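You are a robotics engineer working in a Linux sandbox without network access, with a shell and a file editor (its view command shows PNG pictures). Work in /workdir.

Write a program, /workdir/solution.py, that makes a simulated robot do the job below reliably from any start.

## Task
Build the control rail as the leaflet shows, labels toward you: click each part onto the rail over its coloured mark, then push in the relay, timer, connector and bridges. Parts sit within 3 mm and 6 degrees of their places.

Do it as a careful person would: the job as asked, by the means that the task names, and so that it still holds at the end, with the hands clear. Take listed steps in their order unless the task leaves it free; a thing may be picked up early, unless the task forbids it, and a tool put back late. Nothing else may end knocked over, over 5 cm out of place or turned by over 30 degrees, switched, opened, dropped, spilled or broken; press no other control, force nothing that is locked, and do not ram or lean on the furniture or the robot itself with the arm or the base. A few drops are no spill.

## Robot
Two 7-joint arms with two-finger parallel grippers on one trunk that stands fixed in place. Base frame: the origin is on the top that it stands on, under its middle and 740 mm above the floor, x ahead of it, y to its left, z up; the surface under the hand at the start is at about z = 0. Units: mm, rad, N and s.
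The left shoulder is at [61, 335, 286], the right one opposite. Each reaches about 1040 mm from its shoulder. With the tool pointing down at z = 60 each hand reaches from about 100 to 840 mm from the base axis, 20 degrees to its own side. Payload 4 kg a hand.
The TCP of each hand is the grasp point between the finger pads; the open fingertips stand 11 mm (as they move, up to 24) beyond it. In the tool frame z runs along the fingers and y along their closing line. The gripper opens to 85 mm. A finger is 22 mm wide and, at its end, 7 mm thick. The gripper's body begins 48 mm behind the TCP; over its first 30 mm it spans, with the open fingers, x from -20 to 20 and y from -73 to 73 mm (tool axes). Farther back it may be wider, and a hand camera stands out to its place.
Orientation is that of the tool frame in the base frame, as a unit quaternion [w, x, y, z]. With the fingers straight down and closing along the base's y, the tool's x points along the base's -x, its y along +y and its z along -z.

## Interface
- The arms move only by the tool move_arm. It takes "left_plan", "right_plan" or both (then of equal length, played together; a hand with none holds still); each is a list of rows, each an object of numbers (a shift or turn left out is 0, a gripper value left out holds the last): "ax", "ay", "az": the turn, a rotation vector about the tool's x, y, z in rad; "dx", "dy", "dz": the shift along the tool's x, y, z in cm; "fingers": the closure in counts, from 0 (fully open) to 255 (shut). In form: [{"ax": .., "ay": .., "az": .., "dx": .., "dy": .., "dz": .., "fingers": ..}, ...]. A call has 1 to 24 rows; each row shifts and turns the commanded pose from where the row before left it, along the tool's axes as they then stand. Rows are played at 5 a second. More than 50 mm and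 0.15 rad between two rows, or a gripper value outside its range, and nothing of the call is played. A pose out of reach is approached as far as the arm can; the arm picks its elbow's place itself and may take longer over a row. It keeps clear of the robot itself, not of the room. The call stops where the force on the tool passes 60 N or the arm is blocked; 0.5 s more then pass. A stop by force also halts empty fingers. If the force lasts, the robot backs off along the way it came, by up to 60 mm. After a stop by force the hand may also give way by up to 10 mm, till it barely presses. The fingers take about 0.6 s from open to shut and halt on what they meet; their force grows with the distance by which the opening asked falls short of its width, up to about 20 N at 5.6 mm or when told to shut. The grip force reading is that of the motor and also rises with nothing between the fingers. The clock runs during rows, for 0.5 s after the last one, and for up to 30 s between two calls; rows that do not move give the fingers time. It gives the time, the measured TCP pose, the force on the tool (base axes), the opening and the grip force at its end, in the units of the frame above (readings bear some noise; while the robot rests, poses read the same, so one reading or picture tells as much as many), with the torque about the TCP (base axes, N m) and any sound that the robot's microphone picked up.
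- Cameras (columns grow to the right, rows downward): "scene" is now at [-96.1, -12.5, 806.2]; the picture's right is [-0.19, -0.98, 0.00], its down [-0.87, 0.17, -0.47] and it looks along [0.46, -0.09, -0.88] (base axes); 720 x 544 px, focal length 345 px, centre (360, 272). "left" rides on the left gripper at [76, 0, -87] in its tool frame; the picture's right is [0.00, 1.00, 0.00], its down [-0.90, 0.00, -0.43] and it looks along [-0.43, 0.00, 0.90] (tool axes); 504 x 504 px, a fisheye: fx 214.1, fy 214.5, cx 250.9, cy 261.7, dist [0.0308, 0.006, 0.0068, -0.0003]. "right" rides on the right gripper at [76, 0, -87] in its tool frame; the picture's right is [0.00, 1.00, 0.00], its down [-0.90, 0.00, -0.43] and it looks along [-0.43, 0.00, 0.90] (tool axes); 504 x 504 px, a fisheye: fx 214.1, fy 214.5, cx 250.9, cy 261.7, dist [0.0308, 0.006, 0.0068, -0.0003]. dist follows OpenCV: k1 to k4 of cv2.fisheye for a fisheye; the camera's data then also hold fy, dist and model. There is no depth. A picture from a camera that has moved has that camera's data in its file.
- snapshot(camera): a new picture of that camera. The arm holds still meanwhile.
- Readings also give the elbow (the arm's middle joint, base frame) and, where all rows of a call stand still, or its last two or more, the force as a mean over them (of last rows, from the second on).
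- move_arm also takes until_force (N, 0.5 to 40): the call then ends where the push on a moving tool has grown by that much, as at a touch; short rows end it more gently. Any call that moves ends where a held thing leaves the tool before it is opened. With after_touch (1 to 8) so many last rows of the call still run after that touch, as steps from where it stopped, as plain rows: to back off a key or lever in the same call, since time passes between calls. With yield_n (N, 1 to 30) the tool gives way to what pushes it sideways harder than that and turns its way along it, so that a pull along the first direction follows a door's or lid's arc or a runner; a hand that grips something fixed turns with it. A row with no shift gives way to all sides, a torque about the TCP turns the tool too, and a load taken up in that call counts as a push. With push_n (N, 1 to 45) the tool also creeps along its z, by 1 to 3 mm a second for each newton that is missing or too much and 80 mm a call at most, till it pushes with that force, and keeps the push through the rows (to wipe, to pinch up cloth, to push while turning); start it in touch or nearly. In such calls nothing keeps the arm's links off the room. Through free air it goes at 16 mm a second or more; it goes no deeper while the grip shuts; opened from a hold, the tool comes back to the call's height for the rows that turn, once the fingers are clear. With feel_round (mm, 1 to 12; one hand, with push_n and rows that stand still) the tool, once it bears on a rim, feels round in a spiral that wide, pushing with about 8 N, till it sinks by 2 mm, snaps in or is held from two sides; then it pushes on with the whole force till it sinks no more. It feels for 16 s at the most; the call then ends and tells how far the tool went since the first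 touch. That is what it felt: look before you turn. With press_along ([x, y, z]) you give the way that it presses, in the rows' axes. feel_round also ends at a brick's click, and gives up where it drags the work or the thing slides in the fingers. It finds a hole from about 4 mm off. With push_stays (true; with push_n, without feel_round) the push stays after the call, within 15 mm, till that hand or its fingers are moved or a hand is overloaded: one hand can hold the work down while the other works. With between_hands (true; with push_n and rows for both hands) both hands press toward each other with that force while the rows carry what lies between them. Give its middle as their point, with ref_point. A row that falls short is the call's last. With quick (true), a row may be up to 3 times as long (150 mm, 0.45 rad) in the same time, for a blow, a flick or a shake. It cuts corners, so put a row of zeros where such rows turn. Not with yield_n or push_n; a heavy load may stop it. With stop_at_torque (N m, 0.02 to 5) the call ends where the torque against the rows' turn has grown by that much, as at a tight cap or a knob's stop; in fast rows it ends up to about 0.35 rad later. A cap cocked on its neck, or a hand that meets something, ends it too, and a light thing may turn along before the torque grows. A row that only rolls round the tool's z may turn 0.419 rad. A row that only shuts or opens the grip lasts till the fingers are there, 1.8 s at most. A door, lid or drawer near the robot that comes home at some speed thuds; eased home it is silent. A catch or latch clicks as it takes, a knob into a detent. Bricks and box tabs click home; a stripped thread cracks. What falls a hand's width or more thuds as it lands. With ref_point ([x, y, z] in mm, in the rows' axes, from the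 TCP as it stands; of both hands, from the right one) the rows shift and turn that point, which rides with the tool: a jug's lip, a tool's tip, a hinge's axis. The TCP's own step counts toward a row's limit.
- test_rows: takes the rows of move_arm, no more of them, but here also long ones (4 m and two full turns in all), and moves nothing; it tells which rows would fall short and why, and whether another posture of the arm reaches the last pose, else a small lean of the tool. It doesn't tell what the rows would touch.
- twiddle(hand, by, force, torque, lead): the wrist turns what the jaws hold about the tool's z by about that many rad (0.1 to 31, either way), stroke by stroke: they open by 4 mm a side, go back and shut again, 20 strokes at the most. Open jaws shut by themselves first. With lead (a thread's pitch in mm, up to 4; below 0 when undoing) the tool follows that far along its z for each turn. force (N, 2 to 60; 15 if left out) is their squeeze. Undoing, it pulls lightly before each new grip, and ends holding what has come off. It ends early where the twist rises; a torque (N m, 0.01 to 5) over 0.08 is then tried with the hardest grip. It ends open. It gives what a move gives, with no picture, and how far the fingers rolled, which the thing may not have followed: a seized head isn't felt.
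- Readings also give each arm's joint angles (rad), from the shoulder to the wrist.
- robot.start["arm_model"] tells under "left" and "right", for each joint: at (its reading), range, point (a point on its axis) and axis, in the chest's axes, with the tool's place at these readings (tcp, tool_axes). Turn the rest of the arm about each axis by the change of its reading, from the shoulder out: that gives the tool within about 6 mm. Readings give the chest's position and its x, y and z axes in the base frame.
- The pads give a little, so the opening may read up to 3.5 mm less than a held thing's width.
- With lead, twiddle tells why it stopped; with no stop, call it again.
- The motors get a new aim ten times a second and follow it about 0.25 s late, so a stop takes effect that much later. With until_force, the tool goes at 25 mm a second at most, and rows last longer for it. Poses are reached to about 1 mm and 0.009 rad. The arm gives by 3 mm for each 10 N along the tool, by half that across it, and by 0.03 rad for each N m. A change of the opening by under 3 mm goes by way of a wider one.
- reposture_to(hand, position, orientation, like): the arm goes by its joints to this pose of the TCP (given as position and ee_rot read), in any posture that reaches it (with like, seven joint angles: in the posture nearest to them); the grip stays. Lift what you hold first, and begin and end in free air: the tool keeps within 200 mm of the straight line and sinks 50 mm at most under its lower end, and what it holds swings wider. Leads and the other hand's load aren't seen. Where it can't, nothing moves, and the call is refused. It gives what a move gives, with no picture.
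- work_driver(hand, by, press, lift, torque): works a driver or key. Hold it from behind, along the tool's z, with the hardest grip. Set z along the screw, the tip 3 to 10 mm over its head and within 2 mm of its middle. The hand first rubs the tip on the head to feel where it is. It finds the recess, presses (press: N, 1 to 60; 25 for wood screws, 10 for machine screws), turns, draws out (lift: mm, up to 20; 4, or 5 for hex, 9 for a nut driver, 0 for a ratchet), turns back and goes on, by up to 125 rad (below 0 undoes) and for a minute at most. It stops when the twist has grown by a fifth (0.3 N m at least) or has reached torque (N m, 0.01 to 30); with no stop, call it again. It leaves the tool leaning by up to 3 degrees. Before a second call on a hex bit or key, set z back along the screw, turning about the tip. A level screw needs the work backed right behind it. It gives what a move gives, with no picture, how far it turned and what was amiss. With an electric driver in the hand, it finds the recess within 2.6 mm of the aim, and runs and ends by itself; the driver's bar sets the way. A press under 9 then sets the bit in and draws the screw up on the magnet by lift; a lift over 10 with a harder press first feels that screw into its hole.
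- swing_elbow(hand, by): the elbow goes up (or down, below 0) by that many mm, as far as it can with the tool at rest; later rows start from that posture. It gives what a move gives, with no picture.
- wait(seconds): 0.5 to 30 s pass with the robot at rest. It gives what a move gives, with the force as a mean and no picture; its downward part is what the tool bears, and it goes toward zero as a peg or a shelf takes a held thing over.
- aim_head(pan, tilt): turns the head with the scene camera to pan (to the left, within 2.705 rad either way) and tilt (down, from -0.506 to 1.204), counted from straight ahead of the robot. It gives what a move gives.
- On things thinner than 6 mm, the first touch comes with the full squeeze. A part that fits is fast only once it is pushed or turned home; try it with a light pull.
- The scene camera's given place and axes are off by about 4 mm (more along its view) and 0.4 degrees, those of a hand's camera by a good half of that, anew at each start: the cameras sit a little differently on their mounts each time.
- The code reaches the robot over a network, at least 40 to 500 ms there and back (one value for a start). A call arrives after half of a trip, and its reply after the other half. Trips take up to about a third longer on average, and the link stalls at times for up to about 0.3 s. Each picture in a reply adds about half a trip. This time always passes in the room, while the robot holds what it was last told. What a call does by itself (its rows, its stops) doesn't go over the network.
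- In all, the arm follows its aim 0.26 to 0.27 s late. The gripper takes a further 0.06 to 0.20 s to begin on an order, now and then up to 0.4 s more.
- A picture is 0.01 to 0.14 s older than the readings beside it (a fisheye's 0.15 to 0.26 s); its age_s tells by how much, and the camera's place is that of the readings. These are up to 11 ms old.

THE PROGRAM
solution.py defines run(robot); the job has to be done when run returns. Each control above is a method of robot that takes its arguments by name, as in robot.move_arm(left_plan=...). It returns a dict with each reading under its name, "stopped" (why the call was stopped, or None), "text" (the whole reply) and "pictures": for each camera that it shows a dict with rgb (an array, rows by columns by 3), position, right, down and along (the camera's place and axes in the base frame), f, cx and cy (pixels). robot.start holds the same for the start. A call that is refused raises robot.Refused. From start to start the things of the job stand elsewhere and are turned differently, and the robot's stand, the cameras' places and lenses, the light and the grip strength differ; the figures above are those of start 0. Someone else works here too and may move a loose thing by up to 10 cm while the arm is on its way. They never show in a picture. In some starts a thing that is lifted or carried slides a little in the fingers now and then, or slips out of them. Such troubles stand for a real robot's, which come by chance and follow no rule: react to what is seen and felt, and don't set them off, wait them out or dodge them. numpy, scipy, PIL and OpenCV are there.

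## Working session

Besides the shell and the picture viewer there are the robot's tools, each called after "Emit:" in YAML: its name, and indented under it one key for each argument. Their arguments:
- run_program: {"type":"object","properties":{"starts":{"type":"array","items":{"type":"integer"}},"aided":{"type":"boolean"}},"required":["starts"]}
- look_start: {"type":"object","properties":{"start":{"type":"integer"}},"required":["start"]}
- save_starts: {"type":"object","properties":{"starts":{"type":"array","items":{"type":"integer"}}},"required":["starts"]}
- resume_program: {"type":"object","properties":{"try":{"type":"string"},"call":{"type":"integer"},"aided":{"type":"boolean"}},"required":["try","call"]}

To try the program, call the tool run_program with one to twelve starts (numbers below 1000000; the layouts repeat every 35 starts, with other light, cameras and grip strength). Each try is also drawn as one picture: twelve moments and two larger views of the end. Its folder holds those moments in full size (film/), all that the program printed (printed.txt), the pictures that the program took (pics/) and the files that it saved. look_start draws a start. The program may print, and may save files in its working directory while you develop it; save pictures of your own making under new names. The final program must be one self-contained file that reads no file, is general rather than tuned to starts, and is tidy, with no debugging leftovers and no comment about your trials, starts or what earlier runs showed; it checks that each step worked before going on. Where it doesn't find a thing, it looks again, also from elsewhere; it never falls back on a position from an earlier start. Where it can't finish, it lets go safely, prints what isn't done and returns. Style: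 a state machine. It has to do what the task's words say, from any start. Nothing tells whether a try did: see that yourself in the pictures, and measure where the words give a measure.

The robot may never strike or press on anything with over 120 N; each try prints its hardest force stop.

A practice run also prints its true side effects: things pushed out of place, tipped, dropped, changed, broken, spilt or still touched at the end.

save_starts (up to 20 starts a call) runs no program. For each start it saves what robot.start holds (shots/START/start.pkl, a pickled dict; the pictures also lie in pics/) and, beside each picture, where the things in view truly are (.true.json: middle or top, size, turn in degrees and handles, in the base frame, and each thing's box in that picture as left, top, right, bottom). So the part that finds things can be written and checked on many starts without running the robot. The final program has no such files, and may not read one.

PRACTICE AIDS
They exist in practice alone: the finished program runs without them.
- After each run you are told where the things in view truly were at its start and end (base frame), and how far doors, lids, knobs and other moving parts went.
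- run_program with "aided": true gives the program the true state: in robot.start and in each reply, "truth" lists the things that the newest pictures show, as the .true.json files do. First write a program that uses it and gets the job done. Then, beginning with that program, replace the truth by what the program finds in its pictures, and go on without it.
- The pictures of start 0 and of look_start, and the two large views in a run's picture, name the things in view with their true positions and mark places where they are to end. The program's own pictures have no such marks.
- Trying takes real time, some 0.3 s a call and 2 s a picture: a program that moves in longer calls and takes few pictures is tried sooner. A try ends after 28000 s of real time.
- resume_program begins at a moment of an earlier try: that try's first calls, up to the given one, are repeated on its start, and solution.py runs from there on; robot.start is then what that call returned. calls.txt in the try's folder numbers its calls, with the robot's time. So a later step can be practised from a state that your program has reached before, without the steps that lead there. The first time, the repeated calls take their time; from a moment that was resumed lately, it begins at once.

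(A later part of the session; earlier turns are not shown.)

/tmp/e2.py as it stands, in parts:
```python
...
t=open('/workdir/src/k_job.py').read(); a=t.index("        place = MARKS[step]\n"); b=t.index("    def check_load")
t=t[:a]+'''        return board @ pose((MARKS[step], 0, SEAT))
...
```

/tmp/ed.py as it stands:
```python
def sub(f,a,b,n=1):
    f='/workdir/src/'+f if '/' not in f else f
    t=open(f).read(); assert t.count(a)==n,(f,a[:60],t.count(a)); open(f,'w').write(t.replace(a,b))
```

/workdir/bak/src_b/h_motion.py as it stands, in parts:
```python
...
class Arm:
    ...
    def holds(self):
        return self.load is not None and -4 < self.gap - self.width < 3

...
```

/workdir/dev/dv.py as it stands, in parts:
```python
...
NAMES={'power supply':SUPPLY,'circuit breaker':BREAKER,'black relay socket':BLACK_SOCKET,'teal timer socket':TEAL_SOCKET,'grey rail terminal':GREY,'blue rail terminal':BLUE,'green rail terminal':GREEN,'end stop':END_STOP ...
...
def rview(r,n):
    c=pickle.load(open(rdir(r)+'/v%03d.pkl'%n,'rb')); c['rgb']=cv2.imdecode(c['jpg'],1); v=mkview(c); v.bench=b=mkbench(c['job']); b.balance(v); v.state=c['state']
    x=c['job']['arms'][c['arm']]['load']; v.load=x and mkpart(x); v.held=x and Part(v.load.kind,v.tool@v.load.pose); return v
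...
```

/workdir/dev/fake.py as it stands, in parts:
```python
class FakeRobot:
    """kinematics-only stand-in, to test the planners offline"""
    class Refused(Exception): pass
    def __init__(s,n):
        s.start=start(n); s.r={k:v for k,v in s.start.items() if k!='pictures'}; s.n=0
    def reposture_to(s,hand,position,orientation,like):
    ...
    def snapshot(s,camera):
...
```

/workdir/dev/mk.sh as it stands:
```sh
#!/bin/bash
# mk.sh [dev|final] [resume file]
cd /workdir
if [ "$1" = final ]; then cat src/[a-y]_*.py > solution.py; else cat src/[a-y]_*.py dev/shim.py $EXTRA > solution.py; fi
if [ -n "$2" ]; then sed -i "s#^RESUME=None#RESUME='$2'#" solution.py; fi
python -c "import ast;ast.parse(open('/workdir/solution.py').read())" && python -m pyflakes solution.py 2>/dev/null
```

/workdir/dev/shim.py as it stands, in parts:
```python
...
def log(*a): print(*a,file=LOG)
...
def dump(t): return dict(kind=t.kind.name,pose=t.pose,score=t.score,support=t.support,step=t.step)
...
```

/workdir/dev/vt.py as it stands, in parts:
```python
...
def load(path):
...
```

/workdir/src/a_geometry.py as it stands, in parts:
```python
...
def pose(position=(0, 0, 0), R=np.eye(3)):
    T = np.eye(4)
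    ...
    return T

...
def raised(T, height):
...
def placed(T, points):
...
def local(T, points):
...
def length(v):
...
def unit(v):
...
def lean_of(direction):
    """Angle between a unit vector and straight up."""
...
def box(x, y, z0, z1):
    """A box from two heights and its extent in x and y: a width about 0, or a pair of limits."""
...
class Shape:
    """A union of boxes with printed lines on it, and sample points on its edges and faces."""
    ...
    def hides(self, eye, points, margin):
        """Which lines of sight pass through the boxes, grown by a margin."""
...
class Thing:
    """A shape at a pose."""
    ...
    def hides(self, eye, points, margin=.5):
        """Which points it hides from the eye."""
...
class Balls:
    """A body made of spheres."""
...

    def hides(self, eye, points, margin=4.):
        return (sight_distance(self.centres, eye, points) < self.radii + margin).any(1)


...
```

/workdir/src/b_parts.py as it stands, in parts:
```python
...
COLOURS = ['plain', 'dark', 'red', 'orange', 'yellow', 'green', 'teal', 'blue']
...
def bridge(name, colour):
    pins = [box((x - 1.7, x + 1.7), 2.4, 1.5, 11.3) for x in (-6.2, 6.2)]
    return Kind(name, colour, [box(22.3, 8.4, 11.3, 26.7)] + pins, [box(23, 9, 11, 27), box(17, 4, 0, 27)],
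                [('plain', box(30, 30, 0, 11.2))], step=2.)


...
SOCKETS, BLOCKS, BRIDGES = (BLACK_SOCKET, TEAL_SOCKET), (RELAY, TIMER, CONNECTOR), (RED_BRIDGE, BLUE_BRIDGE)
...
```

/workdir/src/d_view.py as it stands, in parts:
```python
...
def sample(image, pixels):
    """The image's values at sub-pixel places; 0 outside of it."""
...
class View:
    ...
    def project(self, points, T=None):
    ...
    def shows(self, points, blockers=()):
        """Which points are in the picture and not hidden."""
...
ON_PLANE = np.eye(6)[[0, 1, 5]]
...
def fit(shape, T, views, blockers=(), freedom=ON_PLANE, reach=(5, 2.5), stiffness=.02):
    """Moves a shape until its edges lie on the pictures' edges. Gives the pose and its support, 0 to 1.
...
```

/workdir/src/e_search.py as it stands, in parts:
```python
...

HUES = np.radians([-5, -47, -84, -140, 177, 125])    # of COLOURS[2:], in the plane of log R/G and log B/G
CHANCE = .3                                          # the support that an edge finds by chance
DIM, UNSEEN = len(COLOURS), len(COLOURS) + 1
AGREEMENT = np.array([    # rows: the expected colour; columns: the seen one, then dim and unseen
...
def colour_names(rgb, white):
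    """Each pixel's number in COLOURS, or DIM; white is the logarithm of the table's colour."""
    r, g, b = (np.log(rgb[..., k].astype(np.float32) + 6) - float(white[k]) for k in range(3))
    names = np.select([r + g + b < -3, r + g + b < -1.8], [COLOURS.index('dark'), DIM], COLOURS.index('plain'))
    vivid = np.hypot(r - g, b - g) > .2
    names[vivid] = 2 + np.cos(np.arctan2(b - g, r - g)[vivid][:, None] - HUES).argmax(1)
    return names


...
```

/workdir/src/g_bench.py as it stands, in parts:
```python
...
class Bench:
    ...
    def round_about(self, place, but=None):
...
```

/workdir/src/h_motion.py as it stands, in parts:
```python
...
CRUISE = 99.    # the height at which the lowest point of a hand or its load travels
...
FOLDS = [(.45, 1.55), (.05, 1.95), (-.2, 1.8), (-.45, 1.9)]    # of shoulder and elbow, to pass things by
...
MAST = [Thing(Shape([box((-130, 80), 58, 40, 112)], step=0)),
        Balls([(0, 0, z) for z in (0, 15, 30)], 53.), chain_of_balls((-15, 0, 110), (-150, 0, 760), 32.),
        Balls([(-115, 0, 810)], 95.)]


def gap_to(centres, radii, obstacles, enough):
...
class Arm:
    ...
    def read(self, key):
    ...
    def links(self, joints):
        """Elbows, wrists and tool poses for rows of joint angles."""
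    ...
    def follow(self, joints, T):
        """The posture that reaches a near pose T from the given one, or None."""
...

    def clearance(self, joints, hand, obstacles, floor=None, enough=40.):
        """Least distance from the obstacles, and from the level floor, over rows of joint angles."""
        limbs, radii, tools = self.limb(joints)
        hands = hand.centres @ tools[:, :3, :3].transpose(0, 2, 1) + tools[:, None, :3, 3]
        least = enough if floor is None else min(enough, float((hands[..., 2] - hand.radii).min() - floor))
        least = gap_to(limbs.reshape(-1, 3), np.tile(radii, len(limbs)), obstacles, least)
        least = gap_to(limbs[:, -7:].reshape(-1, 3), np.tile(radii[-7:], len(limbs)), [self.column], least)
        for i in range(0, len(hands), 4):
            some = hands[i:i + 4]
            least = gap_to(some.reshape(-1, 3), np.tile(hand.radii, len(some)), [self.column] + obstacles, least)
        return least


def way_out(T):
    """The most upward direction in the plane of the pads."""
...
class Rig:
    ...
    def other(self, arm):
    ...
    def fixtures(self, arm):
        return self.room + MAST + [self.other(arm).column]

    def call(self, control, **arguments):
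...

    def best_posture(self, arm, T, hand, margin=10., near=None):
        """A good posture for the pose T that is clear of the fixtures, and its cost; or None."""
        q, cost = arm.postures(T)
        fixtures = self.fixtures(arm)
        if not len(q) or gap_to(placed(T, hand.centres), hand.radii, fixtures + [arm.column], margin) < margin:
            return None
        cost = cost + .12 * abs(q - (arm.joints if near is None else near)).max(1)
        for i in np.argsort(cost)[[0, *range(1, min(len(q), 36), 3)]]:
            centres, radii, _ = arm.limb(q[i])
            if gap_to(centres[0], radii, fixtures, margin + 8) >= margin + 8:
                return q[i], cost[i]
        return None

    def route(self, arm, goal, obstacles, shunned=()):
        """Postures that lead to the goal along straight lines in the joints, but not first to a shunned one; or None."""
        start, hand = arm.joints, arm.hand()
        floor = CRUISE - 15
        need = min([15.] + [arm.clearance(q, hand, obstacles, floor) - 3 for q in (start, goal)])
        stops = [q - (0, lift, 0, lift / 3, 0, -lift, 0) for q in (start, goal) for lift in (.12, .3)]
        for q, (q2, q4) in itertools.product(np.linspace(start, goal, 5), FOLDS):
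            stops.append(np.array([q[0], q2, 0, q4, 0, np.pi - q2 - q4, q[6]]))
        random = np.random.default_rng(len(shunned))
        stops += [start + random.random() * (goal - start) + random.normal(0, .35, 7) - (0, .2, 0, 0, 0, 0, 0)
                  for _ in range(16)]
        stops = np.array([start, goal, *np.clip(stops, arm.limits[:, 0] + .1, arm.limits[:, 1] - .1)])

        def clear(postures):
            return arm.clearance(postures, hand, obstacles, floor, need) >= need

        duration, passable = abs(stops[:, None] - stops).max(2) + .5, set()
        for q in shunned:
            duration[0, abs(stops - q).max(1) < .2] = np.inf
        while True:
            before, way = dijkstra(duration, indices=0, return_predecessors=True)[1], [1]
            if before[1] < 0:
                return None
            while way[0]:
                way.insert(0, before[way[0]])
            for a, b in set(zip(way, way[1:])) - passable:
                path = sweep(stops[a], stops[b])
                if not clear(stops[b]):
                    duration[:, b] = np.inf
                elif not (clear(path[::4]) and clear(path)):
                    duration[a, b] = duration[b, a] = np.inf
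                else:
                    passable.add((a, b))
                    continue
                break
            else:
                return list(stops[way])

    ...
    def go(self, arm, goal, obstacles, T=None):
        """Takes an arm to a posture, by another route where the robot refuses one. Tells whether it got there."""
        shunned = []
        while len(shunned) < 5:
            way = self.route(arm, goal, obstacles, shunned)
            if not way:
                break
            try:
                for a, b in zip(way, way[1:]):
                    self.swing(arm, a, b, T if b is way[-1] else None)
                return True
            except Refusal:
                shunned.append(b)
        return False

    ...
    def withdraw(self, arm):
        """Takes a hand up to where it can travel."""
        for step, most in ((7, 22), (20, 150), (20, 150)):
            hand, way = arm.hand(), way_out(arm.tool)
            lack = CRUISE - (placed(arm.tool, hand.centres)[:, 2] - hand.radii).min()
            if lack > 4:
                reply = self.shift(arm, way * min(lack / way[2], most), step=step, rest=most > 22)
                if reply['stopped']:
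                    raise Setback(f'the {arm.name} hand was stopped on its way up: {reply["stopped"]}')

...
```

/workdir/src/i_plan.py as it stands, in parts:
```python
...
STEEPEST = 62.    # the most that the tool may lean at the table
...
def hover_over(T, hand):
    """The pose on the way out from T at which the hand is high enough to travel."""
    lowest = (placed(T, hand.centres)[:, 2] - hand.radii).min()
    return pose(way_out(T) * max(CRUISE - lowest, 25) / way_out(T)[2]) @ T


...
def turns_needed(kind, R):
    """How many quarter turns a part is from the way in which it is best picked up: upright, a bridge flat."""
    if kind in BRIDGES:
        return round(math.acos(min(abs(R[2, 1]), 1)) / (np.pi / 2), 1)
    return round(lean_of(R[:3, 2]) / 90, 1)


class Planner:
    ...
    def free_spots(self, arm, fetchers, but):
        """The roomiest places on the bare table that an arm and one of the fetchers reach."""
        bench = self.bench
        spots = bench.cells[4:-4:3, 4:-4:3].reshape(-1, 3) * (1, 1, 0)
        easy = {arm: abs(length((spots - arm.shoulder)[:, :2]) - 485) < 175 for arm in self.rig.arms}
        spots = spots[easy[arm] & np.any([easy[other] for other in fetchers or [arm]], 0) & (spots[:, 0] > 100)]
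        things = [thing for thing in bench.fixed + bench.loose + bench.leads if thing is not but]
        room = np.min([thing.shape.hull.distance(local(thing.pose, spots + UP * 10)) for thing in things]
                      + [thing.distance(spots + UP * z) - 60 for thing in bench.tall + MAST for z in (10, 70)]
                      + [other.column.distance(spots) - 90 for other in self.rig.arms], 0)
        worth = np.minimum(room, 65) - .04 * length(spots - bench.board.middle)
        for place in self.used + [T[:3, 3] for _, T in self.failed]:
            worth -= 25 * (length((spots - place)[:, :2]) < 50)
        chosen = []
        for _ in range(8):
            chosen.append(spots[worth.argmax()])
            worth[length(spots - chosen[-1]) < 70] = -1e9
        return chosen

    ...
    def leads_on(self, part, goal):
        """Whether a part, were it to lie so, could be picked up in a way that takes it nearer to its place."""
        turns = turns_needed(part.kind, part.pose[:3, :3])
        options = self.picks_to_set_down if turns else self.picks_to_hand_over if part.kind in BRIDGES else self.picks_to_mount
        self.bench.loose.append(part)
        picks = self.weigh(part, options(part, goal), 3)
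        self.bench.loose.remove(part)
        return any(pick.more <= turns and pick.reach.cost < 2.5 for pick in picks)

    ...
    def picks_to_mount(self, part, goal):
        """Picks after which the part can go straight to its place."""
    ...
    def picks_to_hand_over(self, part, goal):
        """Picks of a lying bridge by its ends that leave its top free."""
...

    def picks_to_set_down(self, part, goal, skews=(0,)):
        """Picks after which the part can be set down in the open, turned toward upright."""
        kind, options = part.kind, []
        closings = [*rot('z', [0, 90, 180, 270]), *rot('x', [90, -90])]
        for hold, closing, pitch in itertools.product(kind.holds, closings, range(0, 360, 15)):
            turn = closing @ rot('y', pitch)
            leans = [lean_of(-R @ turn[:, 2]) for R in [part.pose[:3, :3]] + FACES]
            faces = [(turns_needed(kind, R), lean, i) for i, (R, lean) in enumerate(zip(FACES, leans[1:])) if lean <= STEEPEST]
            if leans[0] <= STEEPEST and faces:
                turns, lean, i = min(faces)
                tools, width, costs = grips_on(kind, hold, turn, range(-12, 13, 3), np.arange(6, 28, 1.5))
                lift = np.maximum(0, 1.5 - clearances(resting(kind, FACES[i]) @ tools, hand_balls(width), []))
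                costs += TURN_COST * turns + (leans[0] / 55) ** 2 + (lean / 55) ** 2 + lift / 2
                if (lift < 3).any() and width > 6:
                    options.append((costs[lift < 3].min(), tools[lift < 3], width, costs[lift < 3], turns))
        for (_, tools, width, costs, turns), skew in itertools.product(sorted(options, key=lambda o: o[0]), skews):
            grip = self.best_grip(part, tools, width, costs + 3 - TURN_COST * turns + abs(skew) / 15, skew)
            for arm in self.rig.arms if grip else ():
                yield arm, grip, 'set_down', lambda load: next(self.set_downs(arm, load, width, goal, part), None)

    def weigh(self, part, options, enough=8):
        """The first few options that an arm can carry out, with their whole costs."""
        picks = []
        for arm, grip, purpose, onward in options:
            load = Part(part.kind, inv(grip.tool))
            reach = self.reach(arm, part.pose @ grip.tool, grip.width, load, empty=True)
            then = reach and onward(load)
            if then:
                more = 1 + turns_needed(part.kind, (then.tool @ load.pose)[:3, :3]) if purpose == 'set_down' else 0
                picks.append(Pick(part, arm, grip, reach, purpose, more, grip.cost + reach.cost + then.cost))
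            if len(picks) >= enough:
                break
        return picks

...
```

View /workdir/v/a.png

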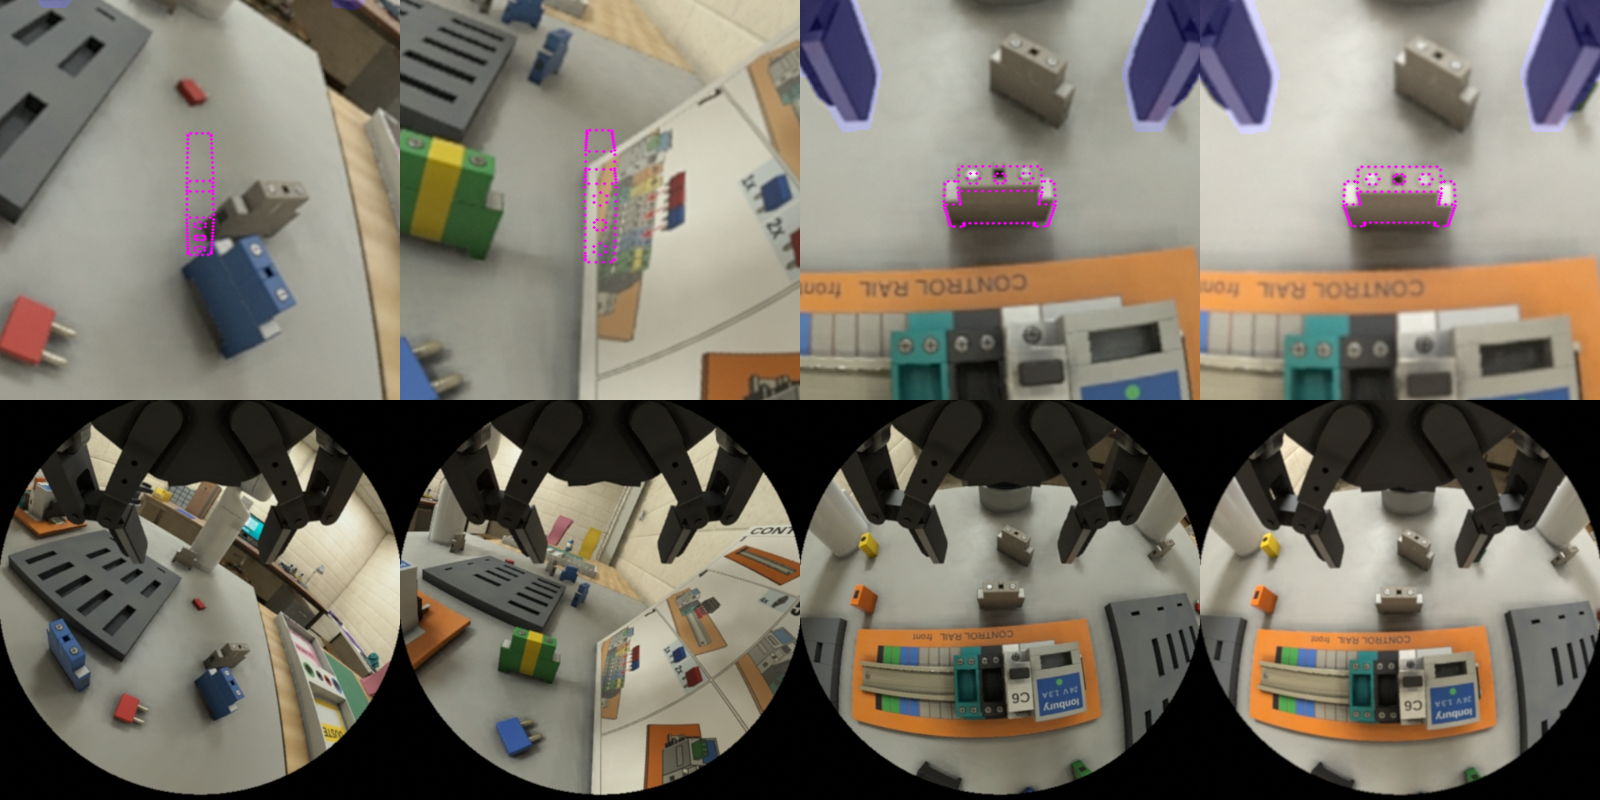

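```bash
cd /workdir; cat > /tmp/c1.py <<'E'
exec(open('/workdir/dev/dv.py').read())
from collections import defaultdict
D=defaultdict(list)
for r in sorted(glob.glob('/workdir/runs/02[01]_*')):
    for f in sorted(glob.glob(r+'/v*.pkl')):
        c=pickle.load(open(f,'rb'))
        if c['state']!='approach': continue
        v=rview(r,int(f[-7:-4])); b=v.bench
        for p in b.loose:
            if length(p.middle-v.eye)>330 or p.support<.5: continue
            if p.kind not in BLOCKS and not any(NAMES.get(t['name']) is p.kind and length(np.array(t['centre'])-p.middle)<4 for t in v.truth): continue
            others=b.round_about(p.middle,p); T,s=fit(p.shape,p.pose,[v],others,ON_PLANE,(4,2.5))
            if s<.42: continue
            sh=p.shape; eye=local(T,v.eye); facing=(unit(eye-sh.skin)*sh.normals).sum(1)
            i=np.flatnonzero((facing>.1)&~sh.hides(eye,sh.skin,-.12)); i=i[v.shows(placed(T,sh.skin[i]),others)]
            if len(i)<20: continue
            L=np.log(sample(v.rgb,v.project(placed(T,sh.skin[i]))).astype(np.float32)+6)-v.white
            D[p.kind.name].append((r[-11:],L,p.kind.paint[i],facing[i]))
pickle.dump(dict(D),open('/tmp/col.pkl','wb'))
for k,rows in D.items():
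    L=np.concatenate([x[1] for x in rows]); P=np.concatenate([x[2] for x in rows])
    for c in set(P):
        l=L[P==c]; ch=np.hypot(l[:,0]-l[:,1],l[:,2]-l[:,1]); hue=np.degrees(np.arctan2(l[:,2]-l[:,1],l[:,0]-l[:,1]))
        print('%-14s %-6s n %4d'%(k,COLOURS[c],len(rows)),'chroma',np.percentile(ch,[5,15,50,85,95,99]),'hue',np.percentile(hue[ch>.2],[10,50,90]).round() if (ch>.2).sum()>5 else '','sum',np.percentile(l.sum(1),[5,25,50,75,95]).round(1))
E
time python /tmp/c1.py
```

```text
timer          dark   n  110 chroma [0.03 0.06 0.71 1.11 1.28 1.49] hue [-82. -79. -74.] sum [-3.9 -3.2 -2.5 -1.8 -1. ]
timer          yellow n  110 chroma [0.45 0.64 1.06 1.44 1.61 1.81] hue [-83. -81. -76.] sum [-3.3 -2.4 -1.7 -0.9 -0.1]
relay          dark   n  106 chroma [0.05 0.08 0.23 0.57 0.82 1.05] hue [-49. -37. -21.] sum [-4.  -3.4 -2.8 -2.  -1. ]
relay          orange n  106 chroma [0.41 0.56 0.86 1.11 1.24 1.44] hue [-56. -48. -35.] sum [-4.  -2.9 -2.3 -1.3 -0.4]
connector      green  n   75 chroma [0.27 0.38 0.59 0.79 0.87 0.96] hue [-143. -137. -131.] sum [-4.5 -3.5 -2.6 -1.4 -0.6]
black socket   plain  n   45 chroma [0.01 0.02 0.04 0.08 0.12 0.16] hue  sum [-3.6 -2.7 -2.4 -1.7 -0.7]
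black socket   dark   n   45 chroma [0.01 0.02 0.05 0.1  0.15 0.22] hue [-83. -60.  56.] sum [-7.4 -5.1 -3.7 -3.  -1.8]
breaker        plain  n   37 chroma [0.01 0.02 0.05 0.08 0.09 0.11] hue  sum [-1.8 -0.9 -0.4  0.2  1.4]
breaker        dark   n   37 chroma [0.01 0.02 0.06 0.11 0.14 0.17] hue  sum [-5.3 -4.2 -3.5 -2.4 -1.1]
power supply   plain  n   34 chroma [0.01 0.02 0.04 0.08 0.19 0.26] hue [112. 115. 119.] sum [-2.2 -1.2 -0.6  0.2  0.8]
power supply   blue   n   34 chroma [0.27 0.35 0.54 0.73 0.82 0.85] hue [117. 123. 129.] sum [-2.4 -1.6 -0.9 -0.4  0.5]
green terminal plain  n  169 chroma [0.02 0.03 0.04 0.06 0.1  0.18] hue  sum [-0.9 -0.2  0.3  0.7  1. ]
green terminal yellow n  169 chroma [0.57 0.73 1.   1.42 1.55 1.63] hue [-93. -85. -82.] sum [-2.9 -2.3 -1.6 -0.9 -0.1]
green terminal green  n  169 chroma [0.34 0.48 0.69 0.83 0.88 0.92] hue [-140. -135. -116.] sum [-4.2 -3.3 -2.7 -2.  -1.1]
grey terminal  plain  n  127 chroma [0.02 0.04 0.08 0.13 0.15 0.19] hue [-66. -50. -44.] sum [-3.3 -2.4 -1.8 -0.9 -0. ]
teal socket    plain  n   51 chroma [0.31 0.39 0.48 0.61 0.66 0.71] hue [-178.  175.  179.] sum [-2.2 -1.6 -1.3 -0.9 -0.4]
teal socket    teal   n   51 chroma [0.3  0.42 0.69 1.02 1.32 1.66] hue [-178.  175.  178.] sum [-5.6 -3.4 -2.6 -1.4 -0.7]
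red bridge     plain  n  257 chroma [0.02 0.04 0.1  0.21 0.38 0.56] hue [-39. -18.  -4.] sum [-2.5 -1.4 -0.7 -0.   0.7]
red bridge     red    n  257 chroma [0.43 0.57 0.89 1.06 1.13 1.23] hue [-9. -4.  0.] sum [-4.4 -2.9 -1.9 -1.5 -0.8]
end stop       dark   n   85 chroma [0.01 0.02 0.05 0.09 0.13 0.19] hue [-85. -59.   1.] sum [-5.5 -4.8 -4.1 -3.2 -1.8]
blue bridge    plain  n  167 chroma [0.01 0.02 0.06 0.13 0.2  0.31] hue [105. 111. 114.] sum [-2.1 -1.3 -0.7 -0.   0.8]
blue bridge    blue   n  167 chroma [0.27 0.37 0.62 0.74 0.78 0.82] hue [112. 120. 125.] sum [-4.2 -2.5 -1.5 -1.  -0.3]
blue terminal  plain  n  136 chroma [0.01 0.02 0.05 0.08 0.11 0.18] hue  sum [-1.3 -0.4  0.4  0.7  1. ]
blue terminal  blue   n  136 chroma [0.25 0.34 0.48 0.57 0.61 0.65] hue [119. 125. 130.] sum [-3.9 -3.  -2.5 -1.7 -0.8]
real	0m55.450s
user	0m43.972s
sys	0m8.986s
```

```bash
cd /workdir; cat > /tmp/e1.py <<'E'
exec(open('/tmp/ed.py').read())
sub('e_search.py','''HUES = np.radians([-5, -47, -84, -140, 177, 125])    # of COLOURS[2:], in the plane of log R/G and log B/G
''','''HUES = np.radians([-5, -47, -84, -140, 177, 125])    # of COLOURS[2:], in the plane of log R/G and log B/G
CHROMAS = np.array([.33, .33, .33, .2, .2, .2])      # the least for each hue; grey in the shade looks brown
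''')
sub('e_search.py','''    vivid = np.hypot(r - g, b - g) > .2
    names[vivid] = 2 + np.cos(np.arctan2(b - g, r - g)[vivid][:, None] - HUES).argmax(1)
    return names
''','''    chroma = np.hypot(r - g, b - g)
    tinted = chroma > CHROMAS.min()
    hue = np.cos(np.arctan2(b - g, r - g)[tinted][:, None] - HUES).argmax(1)
    names[tinted] = np.where(chroma[tinted] > CHROMAS[hue], 2 + hue, names[tinted])
    return names
''')
sub('h_motion.py','''        Balls([(-115, 0, 810)], 95.)]
''','''        Balls([(-115, 0, 810)], 95.)]
BEHIND_MAST = Thing(Shape([box((-900, -100), 30, 0, 1200)], step=0))    # no arm is to reach round the mast
''')
sub('h_motion.py','''        return self.room + MAST + [self.other(arm).column]
''','''        return self.room + MAST + [BEHIND_MAST, self.other(arm).column]
''')
sub('h_motion.py','''    def best_posture(self, arm, T, hand, margin=10., near=None):''','''    def best_posture(self, arm, T, hand, margin=10.):''')
sub('h_motion.py','''        cost = cost + .12 * abs(q - (arm.joints if near is None else near)).max(1)
''','''        change = abs(q - arm.joints)
        cost = cost + .12 * change.max(1) + .6 * change[:, 2:6].max(1) * bool(arm.load)
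''')
s=open('/workdir/src/h_motion.py').read()
a=s.index('    def route(self'); b=s.index('        def clear(postures)')
s=s[:a]+'''    def route(self, arm, goal, obstacles, shunned=(), effort=16):
        """Postures that lead to the goal along straight lines in the joints, but not first to a shunned one; or None."""
        hand, floor = arm.hand(), CRUISE - 15
        need = min([15.] + [arm.clearance(q, hand, obstacles, floor) - 3 for q in (arm.joints, goal)])
        stops, passable = arm.stops(goal, effort, np.random.default_rng(len(shunned))), set()

'''+s[b:]
s=s.replace('''        duration, passable = abs(stops[:, None] - stops).max(2) + .5, set()
        for q in shunned:
            duration[0, abs(stops - q).max(1) < .2] = np.inf
''','''        cost = (abs(stops[:, None] - stops).max(2) + .5) * (1 + arm.peril(stops) if arm.load else 1)
        for q in shunned:
            cost[0, abs(stops - q).max(1) < .2] = np.inf
''').replace('dijkstra(duration','dijkstra(cost').replace('duration[:, b]','cost[:, b]').replace('duration[a, b] = duration[b, a]','cost[a, b] = cost[b, a]')
s=s.replace('''    def clearance(self, joints, hand''','''    def stops(self, goal, effort, random):
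        """The present posture, the goal, and postures by which a route between them may lead."""
        start, hand = self.joints, self.hand()
        line, lift = np.linspace(start, goal, 5), np.array([0, -1, 0, -1 / 3, 0, 1, 0])
        stops = [q + share * lift for q in line for share in (.06, .15, .3)]
        stops += [np.array([q[0], q2, 0, q4, 0, np.pi - q2 - q4, q[6]]) for q in line for q2, q4 in FOLDS]
        stops += [start + random.random() * (goal - start) + random.normal(0, .35, 7) + .2 * lift for _ in range(effort)]
        for q, T in list(zip(stops, self.links(stops)[2]))[2::2] if self.load else ():
            stops += [self.follow(q, raised(T, CRUISE + 25 - hand.bottom(T)))]
        stops = np.clip([q for q in stops if q is not None], self.limits[:, 0] + .1, self.limits[:, 1] - .1)
        return np.array([start, goal, *stops])

    def peril(self, stops):
        """For the way between each two postures, how badly a load would fall: from high up or beside the trunk."""
        ways = np.linspace(stops[:, None], stops, 4)
        x, _, z = self.links(ways.reshape(-1, 7))[2][:, :3, 3].T
        return (np.maximum(z - 160, 0) / 40 + np.maximum(140 - x, 0) / 50).reshape(ways.shape[:3]).mean(0)

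    def clearance(self, joints, hand''')
s=s.replace('''            way = self.route(arm, goal, obstacles, shunned)
''','''            way = self.route(arm, goal, obstacles, shunned) or self.route(arm, goal, obstacles, shunned, 120)
''')
s=s.replace('''            hand, way = arm.hand(), way_out(arm.tool)
            lack = CRUISE - (placed(arm.tool, hand.centres)[:, 2] - hand.radii).min()
''','''            lack, way = CRUISE - arm.hand().bottom(arm.tool), way_out(arm.tool)
''')
open('/workdir/src/h_motion.py','w').write(s)
sub('a_geometry.py','''    def hides(self, eye, points, margin=4.):''','''    def bottom(self, T):
        """The height of its lowest point when it is put at a pose."""
        return float((placed(T, self.centres)[:, 2] - self.radii).min())

    def hides(self, eye, points, margin=4.):''')
sub('i_plan.py','''    lowest = (placed(T, hand.centres)[:, 2] - hand.radii).min()
    return pose(way_out(T) * max(CRUISE - lowest, 25) / way_out(T)[2]) @ T
''','''    return pose(way_out(T) * max(CRUISE - hand.bottom(T), 25) / way_out(T)[2]) @ T
''')
sub('i_plan.py','''    """How many quarter turns a part is from the way in which it is best picked up: upright, a bridge flat."""
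    if kind in BRIDGES:
        return round(math.acos(min(abs(R[2, 1]), 1)) / (np.pi / 2), 1)
    return round(lean_of(R[:3, 2]) / 90, 1)
''','''    """How many quarter turns a part is from standing upright or, for a bridge, from that or from lying flat."""
    axes = [R[:3, 2]] + [R[:3, 1], -R[:3, 1]] * (kind in BRIDGES)
    return round(min(map(lean_of, axes)) / 90, 1)
''')
sub('i_plan.py','''        options = self.picks_to_set_down if turns else self.picks_to_hand_over if part.kind in BRIDGES else self.picks_to_mount
        self.bench.loose.append(part)
        picks = self.weigh(part, options(part, goal), 3)
''','''        self.bench.loose.append(part)
        picks = self.weigh(part, (self.picks_to_set_down if turns else self.picks_to_fit)(part, goal), 3)
''')
sub('i_plan.py','''    def picks_to_set_down(self''','''    def picks_to_fit(self, part, goal):
        yield from self.picks_to_mount(part, goal)
        if part.kind in BRIDGES:
            yield from self.picks_to_hand_over(part, goal)

    def picks_to_set_down(self''')
sub('i_plan.py','''        picks = []
        for part in () if aside else parts:
            picks += self.weigh(part, self.picks_to_mount(part, goal))
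            picks += self.weigh(part, self.picks_to_hand_over(part, goal)) if part.kind in BRIDGES else []
''','''        picks = [pick for part in parts if not aside for pick in self.weigh(part, self.picks_to_fit(part, goal))]
''')
sub('i_plan.py','''            if leans[0] <= STEEPEST and faces:
''','''            across_pins = kind in BRIDGES and hold is kind.holds[1]
            if leans[0] <= STEEPEST and faces and not (across_pins and (pitch % 90 or not round(turn[2, 1]))):
''')
sub('i_plan.py','''                if (lift < 3).any() and width > 6:
''','''                costs += 2 * across_pins
                if (lift < 3).any():
''')
sub('b_parts.py','box(17, 4, 0, 27)','box(17, 8, 0, 27)')
sub('i_plan.py','''        spots = bench.cells[4:-4:3, 4:-4:3].reshape(-1, 3) * (1, 1, 0)
''','''        spots = bench.cells[4:-4:3, 18:-18:3].reshape(-1, 3) * (1, 1, 0)
''')
E
python /tmp/e1.py; dev/mk.sh dev; python /tmp/r2.py '02[01]_*' 2 2>&1 | cut -c1-200
```

```text
020_start10 224 set black soc r was 418 z max 166 mean 148 xmin  188 len 2.7 [1.4 0.9 0.  1.2 0.1 1.6 0.2] [ 0.7  0.9  0.7  2.1  0.8  0.7 -2.5] 1.8s
020_start10 888 set red bridg l was 266 z max 157 mean 138 xmin  195 len 1.8 [-0.5  0.7  0.2  2.3 -0.9  1.2 -0.1] [ 1.3  0.5  0.   1.8 -0.   0.8  1.1] 1.6s
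/020_start2 227 set breaker   r was 271 z max 175 mean 161 xmin  271 len 1.6 [ 1.4  0.8 -0.2  2.   0.8  1.4 -0.9] [ 1.   0.8  0.4  1.8  0.5  1.3 -2.5] 1.3s
/020_start2 999 car red bridg r was 428 z max 176 mean 161 xmin  211 len 1.2 [ 0.1  0.4 -0.1  2.2 -1.2  0.8  0.8] [ 1.2  0.4 -0.   2.  -0.   0.8  0.4] 0.3s
/020_start2 1128 car blue brid l was 432 z max 175 mean 161 xmin  210 len 1.3 [ 0.2  0.4 -0.1  2.2 -1.3  0.8 -2.3] [ 1.2  0.4  0.   1.9 -0.   0.8 -2.8] 0.3s
020_start20 879 car blue brid r was 391 z max 175 mean 158 xmin  295 len 1.3 [ 0.1  0.4 -0.1  2.2 -1.2  0.8  0.8] [ 0.4  0.2 -0.   2.3  0.   0.7  1.2] 0.2s
020_start21 848 car red bridg r was 438 z max 176 mean 162 xmin  289 len 1.2 [ 0.1  0.4 -0.1  2.2 -1.2  0.8  0.8] [ 0.9  0.4 -0.   1.9  0.   0.8  0.7] 0.2s
020_start21 966 car blue brid r was 431 z max 176 mean 161 xmin  285 len 1.3 [ 0.1  0.4 -0.1  2.2 -1.3  0.8 -2.3] [ 0.9  0.4 -0.   1.9  0.   0.8 -2.4] 0.2s
020_start23 182 set black soc r was 266 z max 126 mean 124 xmin  171 len 0.5 [-0.2  0.4  0.2  2.3  0.2  0.9  0.3] [-0.7  0.6  0.1  1.9  0.3  1.1  0.6] 0.7s
020_start23 765 car red bridg r was 398 z max 175 mean 159 xmin  289 len 1.3 [ 0.1  0.4 -0.1  2.2 -1.3  0.8 -2.3] [ 0.5  0.2 -0.   2.2 -0.   0.7 -2.1] 0.2s
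020_start23 842 car red bridg r was 394 z max 176 mean 159 xmin  291 len 1.3 [ 0.1  0.4 -0.1  2.2 -1.3  0.8 -2.3] [ 0.4  0.2 -0.   2.3  0.   0.7 -2. ] 0.2s
020_start24 438 set blue term r was 266 z max 181 mean 166 xmin  112 len 2.3 [ 1.8  0.6  0.5  1.6 -0.4  0.7 -2.8] [-0.5  0.6 -0.1  1.6 -0.2  1.1 -1.1] 1.0s
020_start25 959 car red bridg l was 308 z max 175 mean 159 xmin  295 len 2.8 [ 0.1  0.4 -0.1  2.2 -1.2  0.8 -2.3] [1.1 0.6 0.  1.5 0.  1.  0.5] 0.2s
020_start27 194 set power sup r was 393 z max 224 mean 174 xmin  459 len 2.9 [ 0.3  0.6  0.2  2.1 -1.5  0.9 -0.6] [-0.4  0.7  0.2  1.9 -1.2  1.   2.3] 1.0s
020_start27 800 set timer     l was 303 z max 168 mean 158 xmin  159 len 1.7 [ 1.4  1.2  0.1  0.4  0.2  1.5 -1.3] [ 1.6  0.7  0.2  1.5  0.1  1.1 -2.2] 1.0s
020_start27 1048 car red bridg r was 413 z max 175 mean 160 xmin  285 len 1.2 [ 0.1  0.4 -0.1  2.2 -1.2  0.8  0.8] [ 0.7  0.3 -0.   2.1  0.   0.7  0.8] 0.2s
/020_start3 848 car red bridg r was 412 z max 176 mean 159 xmin  283 len 1.3 [ 0.2  0.4 -0.1  2.2 -1.2  0.8 -2.3] [ 0.7  0.3 -0.   2.1  0.   0.7 -2.3] 0.2s
020_start30 366 set grey term l was 462 z max 187 mean 164 xmin  397 len 1.8 [ 0.6  0.6  0.4  1.8  0.1  1.2 -2.5] [-1.   1.1 -0.2  1.  -0.5  1.8 -0.7] 0.9s
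020_start30 479 car blue term l was 265 z max 181 mean 169 xmin  260 len 1.8 [-0.5  0.5 -0.   1.7 -0.   0.9 -1.1] [0.9 0.2 0.  2.2 0.  0.7 0.7] 0.1s
020_start30 1019 set blue brid l was 380 z max 155 mean 138 xmin  106 len 2.6 [1.6 0.6 0.2 2.3 0.1 1.1 0.2] [-0.8  0.9 -0.1  1.3 -0.5  1.5 -0.6] 1.2s
020_start31 225 set teal sock r was 374 z max 161 mean 145 xmin  365 len 2.1 [-0.1  0.9 -0.1  1.2 -0.1  1.5 -0.3] [ 1.1  0.9  0.7  2.1  0.4  0.9 -2.4] 0.9s
020_start31 874 car red bridg r was 454 z max 175 mean 158 xmin  293 len 1.2 [ 0.2  0.4 -0.1  2.2 -1.2  0.8 -2.3] [ 1.   0.5 -0.   1.8  0.   0.9 -2.5] 0.2s
020_start31 950 car blue brid r was 445 z max 175 mean 162 xmin  290 len 1.2 [ 0.2  0.4 -0.1  2.2 -1.2  0.8 -2.3] [ 0.9  0.5 -0.   1.8  0.   0.8 -2.5] 0.2s
/020_start5 889 car red bridg r was 394 z max 174 mean 158 xmin  291 len 1.3 [ 0.1  0.4 -0.1  2.2 -1.3  0.8 -2.3] [ 0.5  0.2 -0.   2.3  0.   0.7 -2. ] 0.2s
021_start41 849 car red bridg r was 401 z max 175 mean 159 xmin  290 len 1.2 [ 0.1  0.4 -0.1  2.2 -1.2  0.8  0.8] [ 0.5  0.2 -0.   2.2  0.   0.7  1. ] 0.2s
021_start41 1082 set red bridg r was 266 z max 129 mean 128 xmin  164 len 1.2 [ 0.8  1.1 -0.1  0.7 -0.1  1.2  0.8] [ 1.1  0.7 -0.1  1.5 -0.2  1.   2. ] 0.9s
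021_start41 1121 set red bridg r was 266 z max 131 mean 130 xmin  164 len 0.7 [ 1.4  0.9  0.1  1.   0.2  1.2 -1.4] [ 1.6  0.6  0.1  1.7  0.3  0.9 -1.7] 1.1s
021_start41 1420 set red bridg r was 266 z max 126 mean 126 xmin  161 len 2.3 [-0.9  0.4  0.   2.1 -0.   0.7  0.9] [ 1.4  0.6 -0.   1.6  0.   0.9  2.6] 1.3s
021_start43 779 car red bridg r was 395 z max 175 mean 159 xmin  292 len 1.3 [ 0.1  0.4 -0.1  2.2 -1.3  0.8 -2.3] [ 0.5  0.2 -0.   2.3  0.   0.7 -2. ] 0.2s
021_start48 399 car blue term l was 266 z max 183 mean 175 xmin  310 len 1.6 [ 0.2  0.7  0.   1.4 -0.   1.1 -1.5] [ 1.1  0.7  0.   1.4  0.   1.1 -2.7] 0.4s
021_start48 888 car red bridg r was 414 z max 177 mean 161 xmin  285 len 1.2 [ 0.1  0.4 -0.1  2.2 -1.3  0.8 -2.3] [ 0.7  0.3 -0.   2.1 -0.   0.7 -2.3] 0.2s
021_start54 263 set teal sock r was 393 z max 165 mean 144 xmin  153 len 5.2 [ 0.8  0.6  0.5  2.3 -0.1  1.1 -2.8] [-0.8  0.7  0.1  1.8 -1.   1.1  2.4] 1.2s
021_start57 387 car grey term l was 266 z max 183 mean 167 xmin  311 len 3.0 [ 0.5  0.7  0.   1.4 -0.   1.1 -2.6] [ 1.1  0.8  0.   1.1 -0.   1.2  0.4] 0.4s
021_start57 839 car red bridg l was 315 z max 175 mean 161 xmin  289 len 2.7 [ 0.1  0.4 -0.1  2.2 -1.2  0.8 -2.3] [1.1 0.8 0.  1.2 0.  1.2 0.4] 0.2s
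021_start61 907 car red bridg r was 414 z max 176 mean 159 xmin  286 len 1.3 [ 0.2  0.4 -0.1  2.2 -1.2  0.8 -2.3] [ 0.7  0.3 -0.   2.1  0.   0.7 -2.3] 0.2s
021_start64 792 set connector r was 306 z max 151 mean 138 xmin  167 len 1.2 [-0.2  0.6  0.6  2.2 -0.3  1.2 -2.8] [ 0.2  0.7 -0.1  1.7  0.9  1.2 -2.5] 0.9s
021_start64 935 car red bridg r was 395 z max 174 mean 158 xmin  293 len 1.3 [ 0.1  0.4 -0.1  2.2 -1.3  0.8 -2.3] [ 0.4  0.2 -0.   2.3 -0.   0.7 -2. ] 0.2s
021_start67 811 car red bridg r was 428 z max 175 mean 160 xmin  284 len 1.3 [ 0.2  0.4 -0.1  2.2 -1.3  0.8 -2.3] [ 0.9  0.4 -0.   2.  -0.   0.8 -2.4] 0.2s
021_start67 994 car blue brid r was 419 z max 175 mean 159 xmin  286 len 1.2 [ 0.1  0.4 -0.1  2.2 -1.2  0.8  0.8] [ 0.8  0.3 -0.   2.1  0.   0.7  0.8] 0.3s
021_start68 814 car red bridg r was 418 z max 175 mean 159 xmin  284 len 1.3 [ 0.2  0.4 -0.1  2.2 -1.3  0.8 -2.3] [ 0.8  0.3 -0.   2.1 -0.   0.7 -2.3] 0.3s
021_start69 771 car red bridg r was 417 z max 175 mean 159 xmin  284 len 1.3 [ 0.1  0.4 -0.1  2.2 -1.3  0.8  0.8] [ 0.8  0.3 -0.   2.1  0.   0.7  0.8] 0.4s
```

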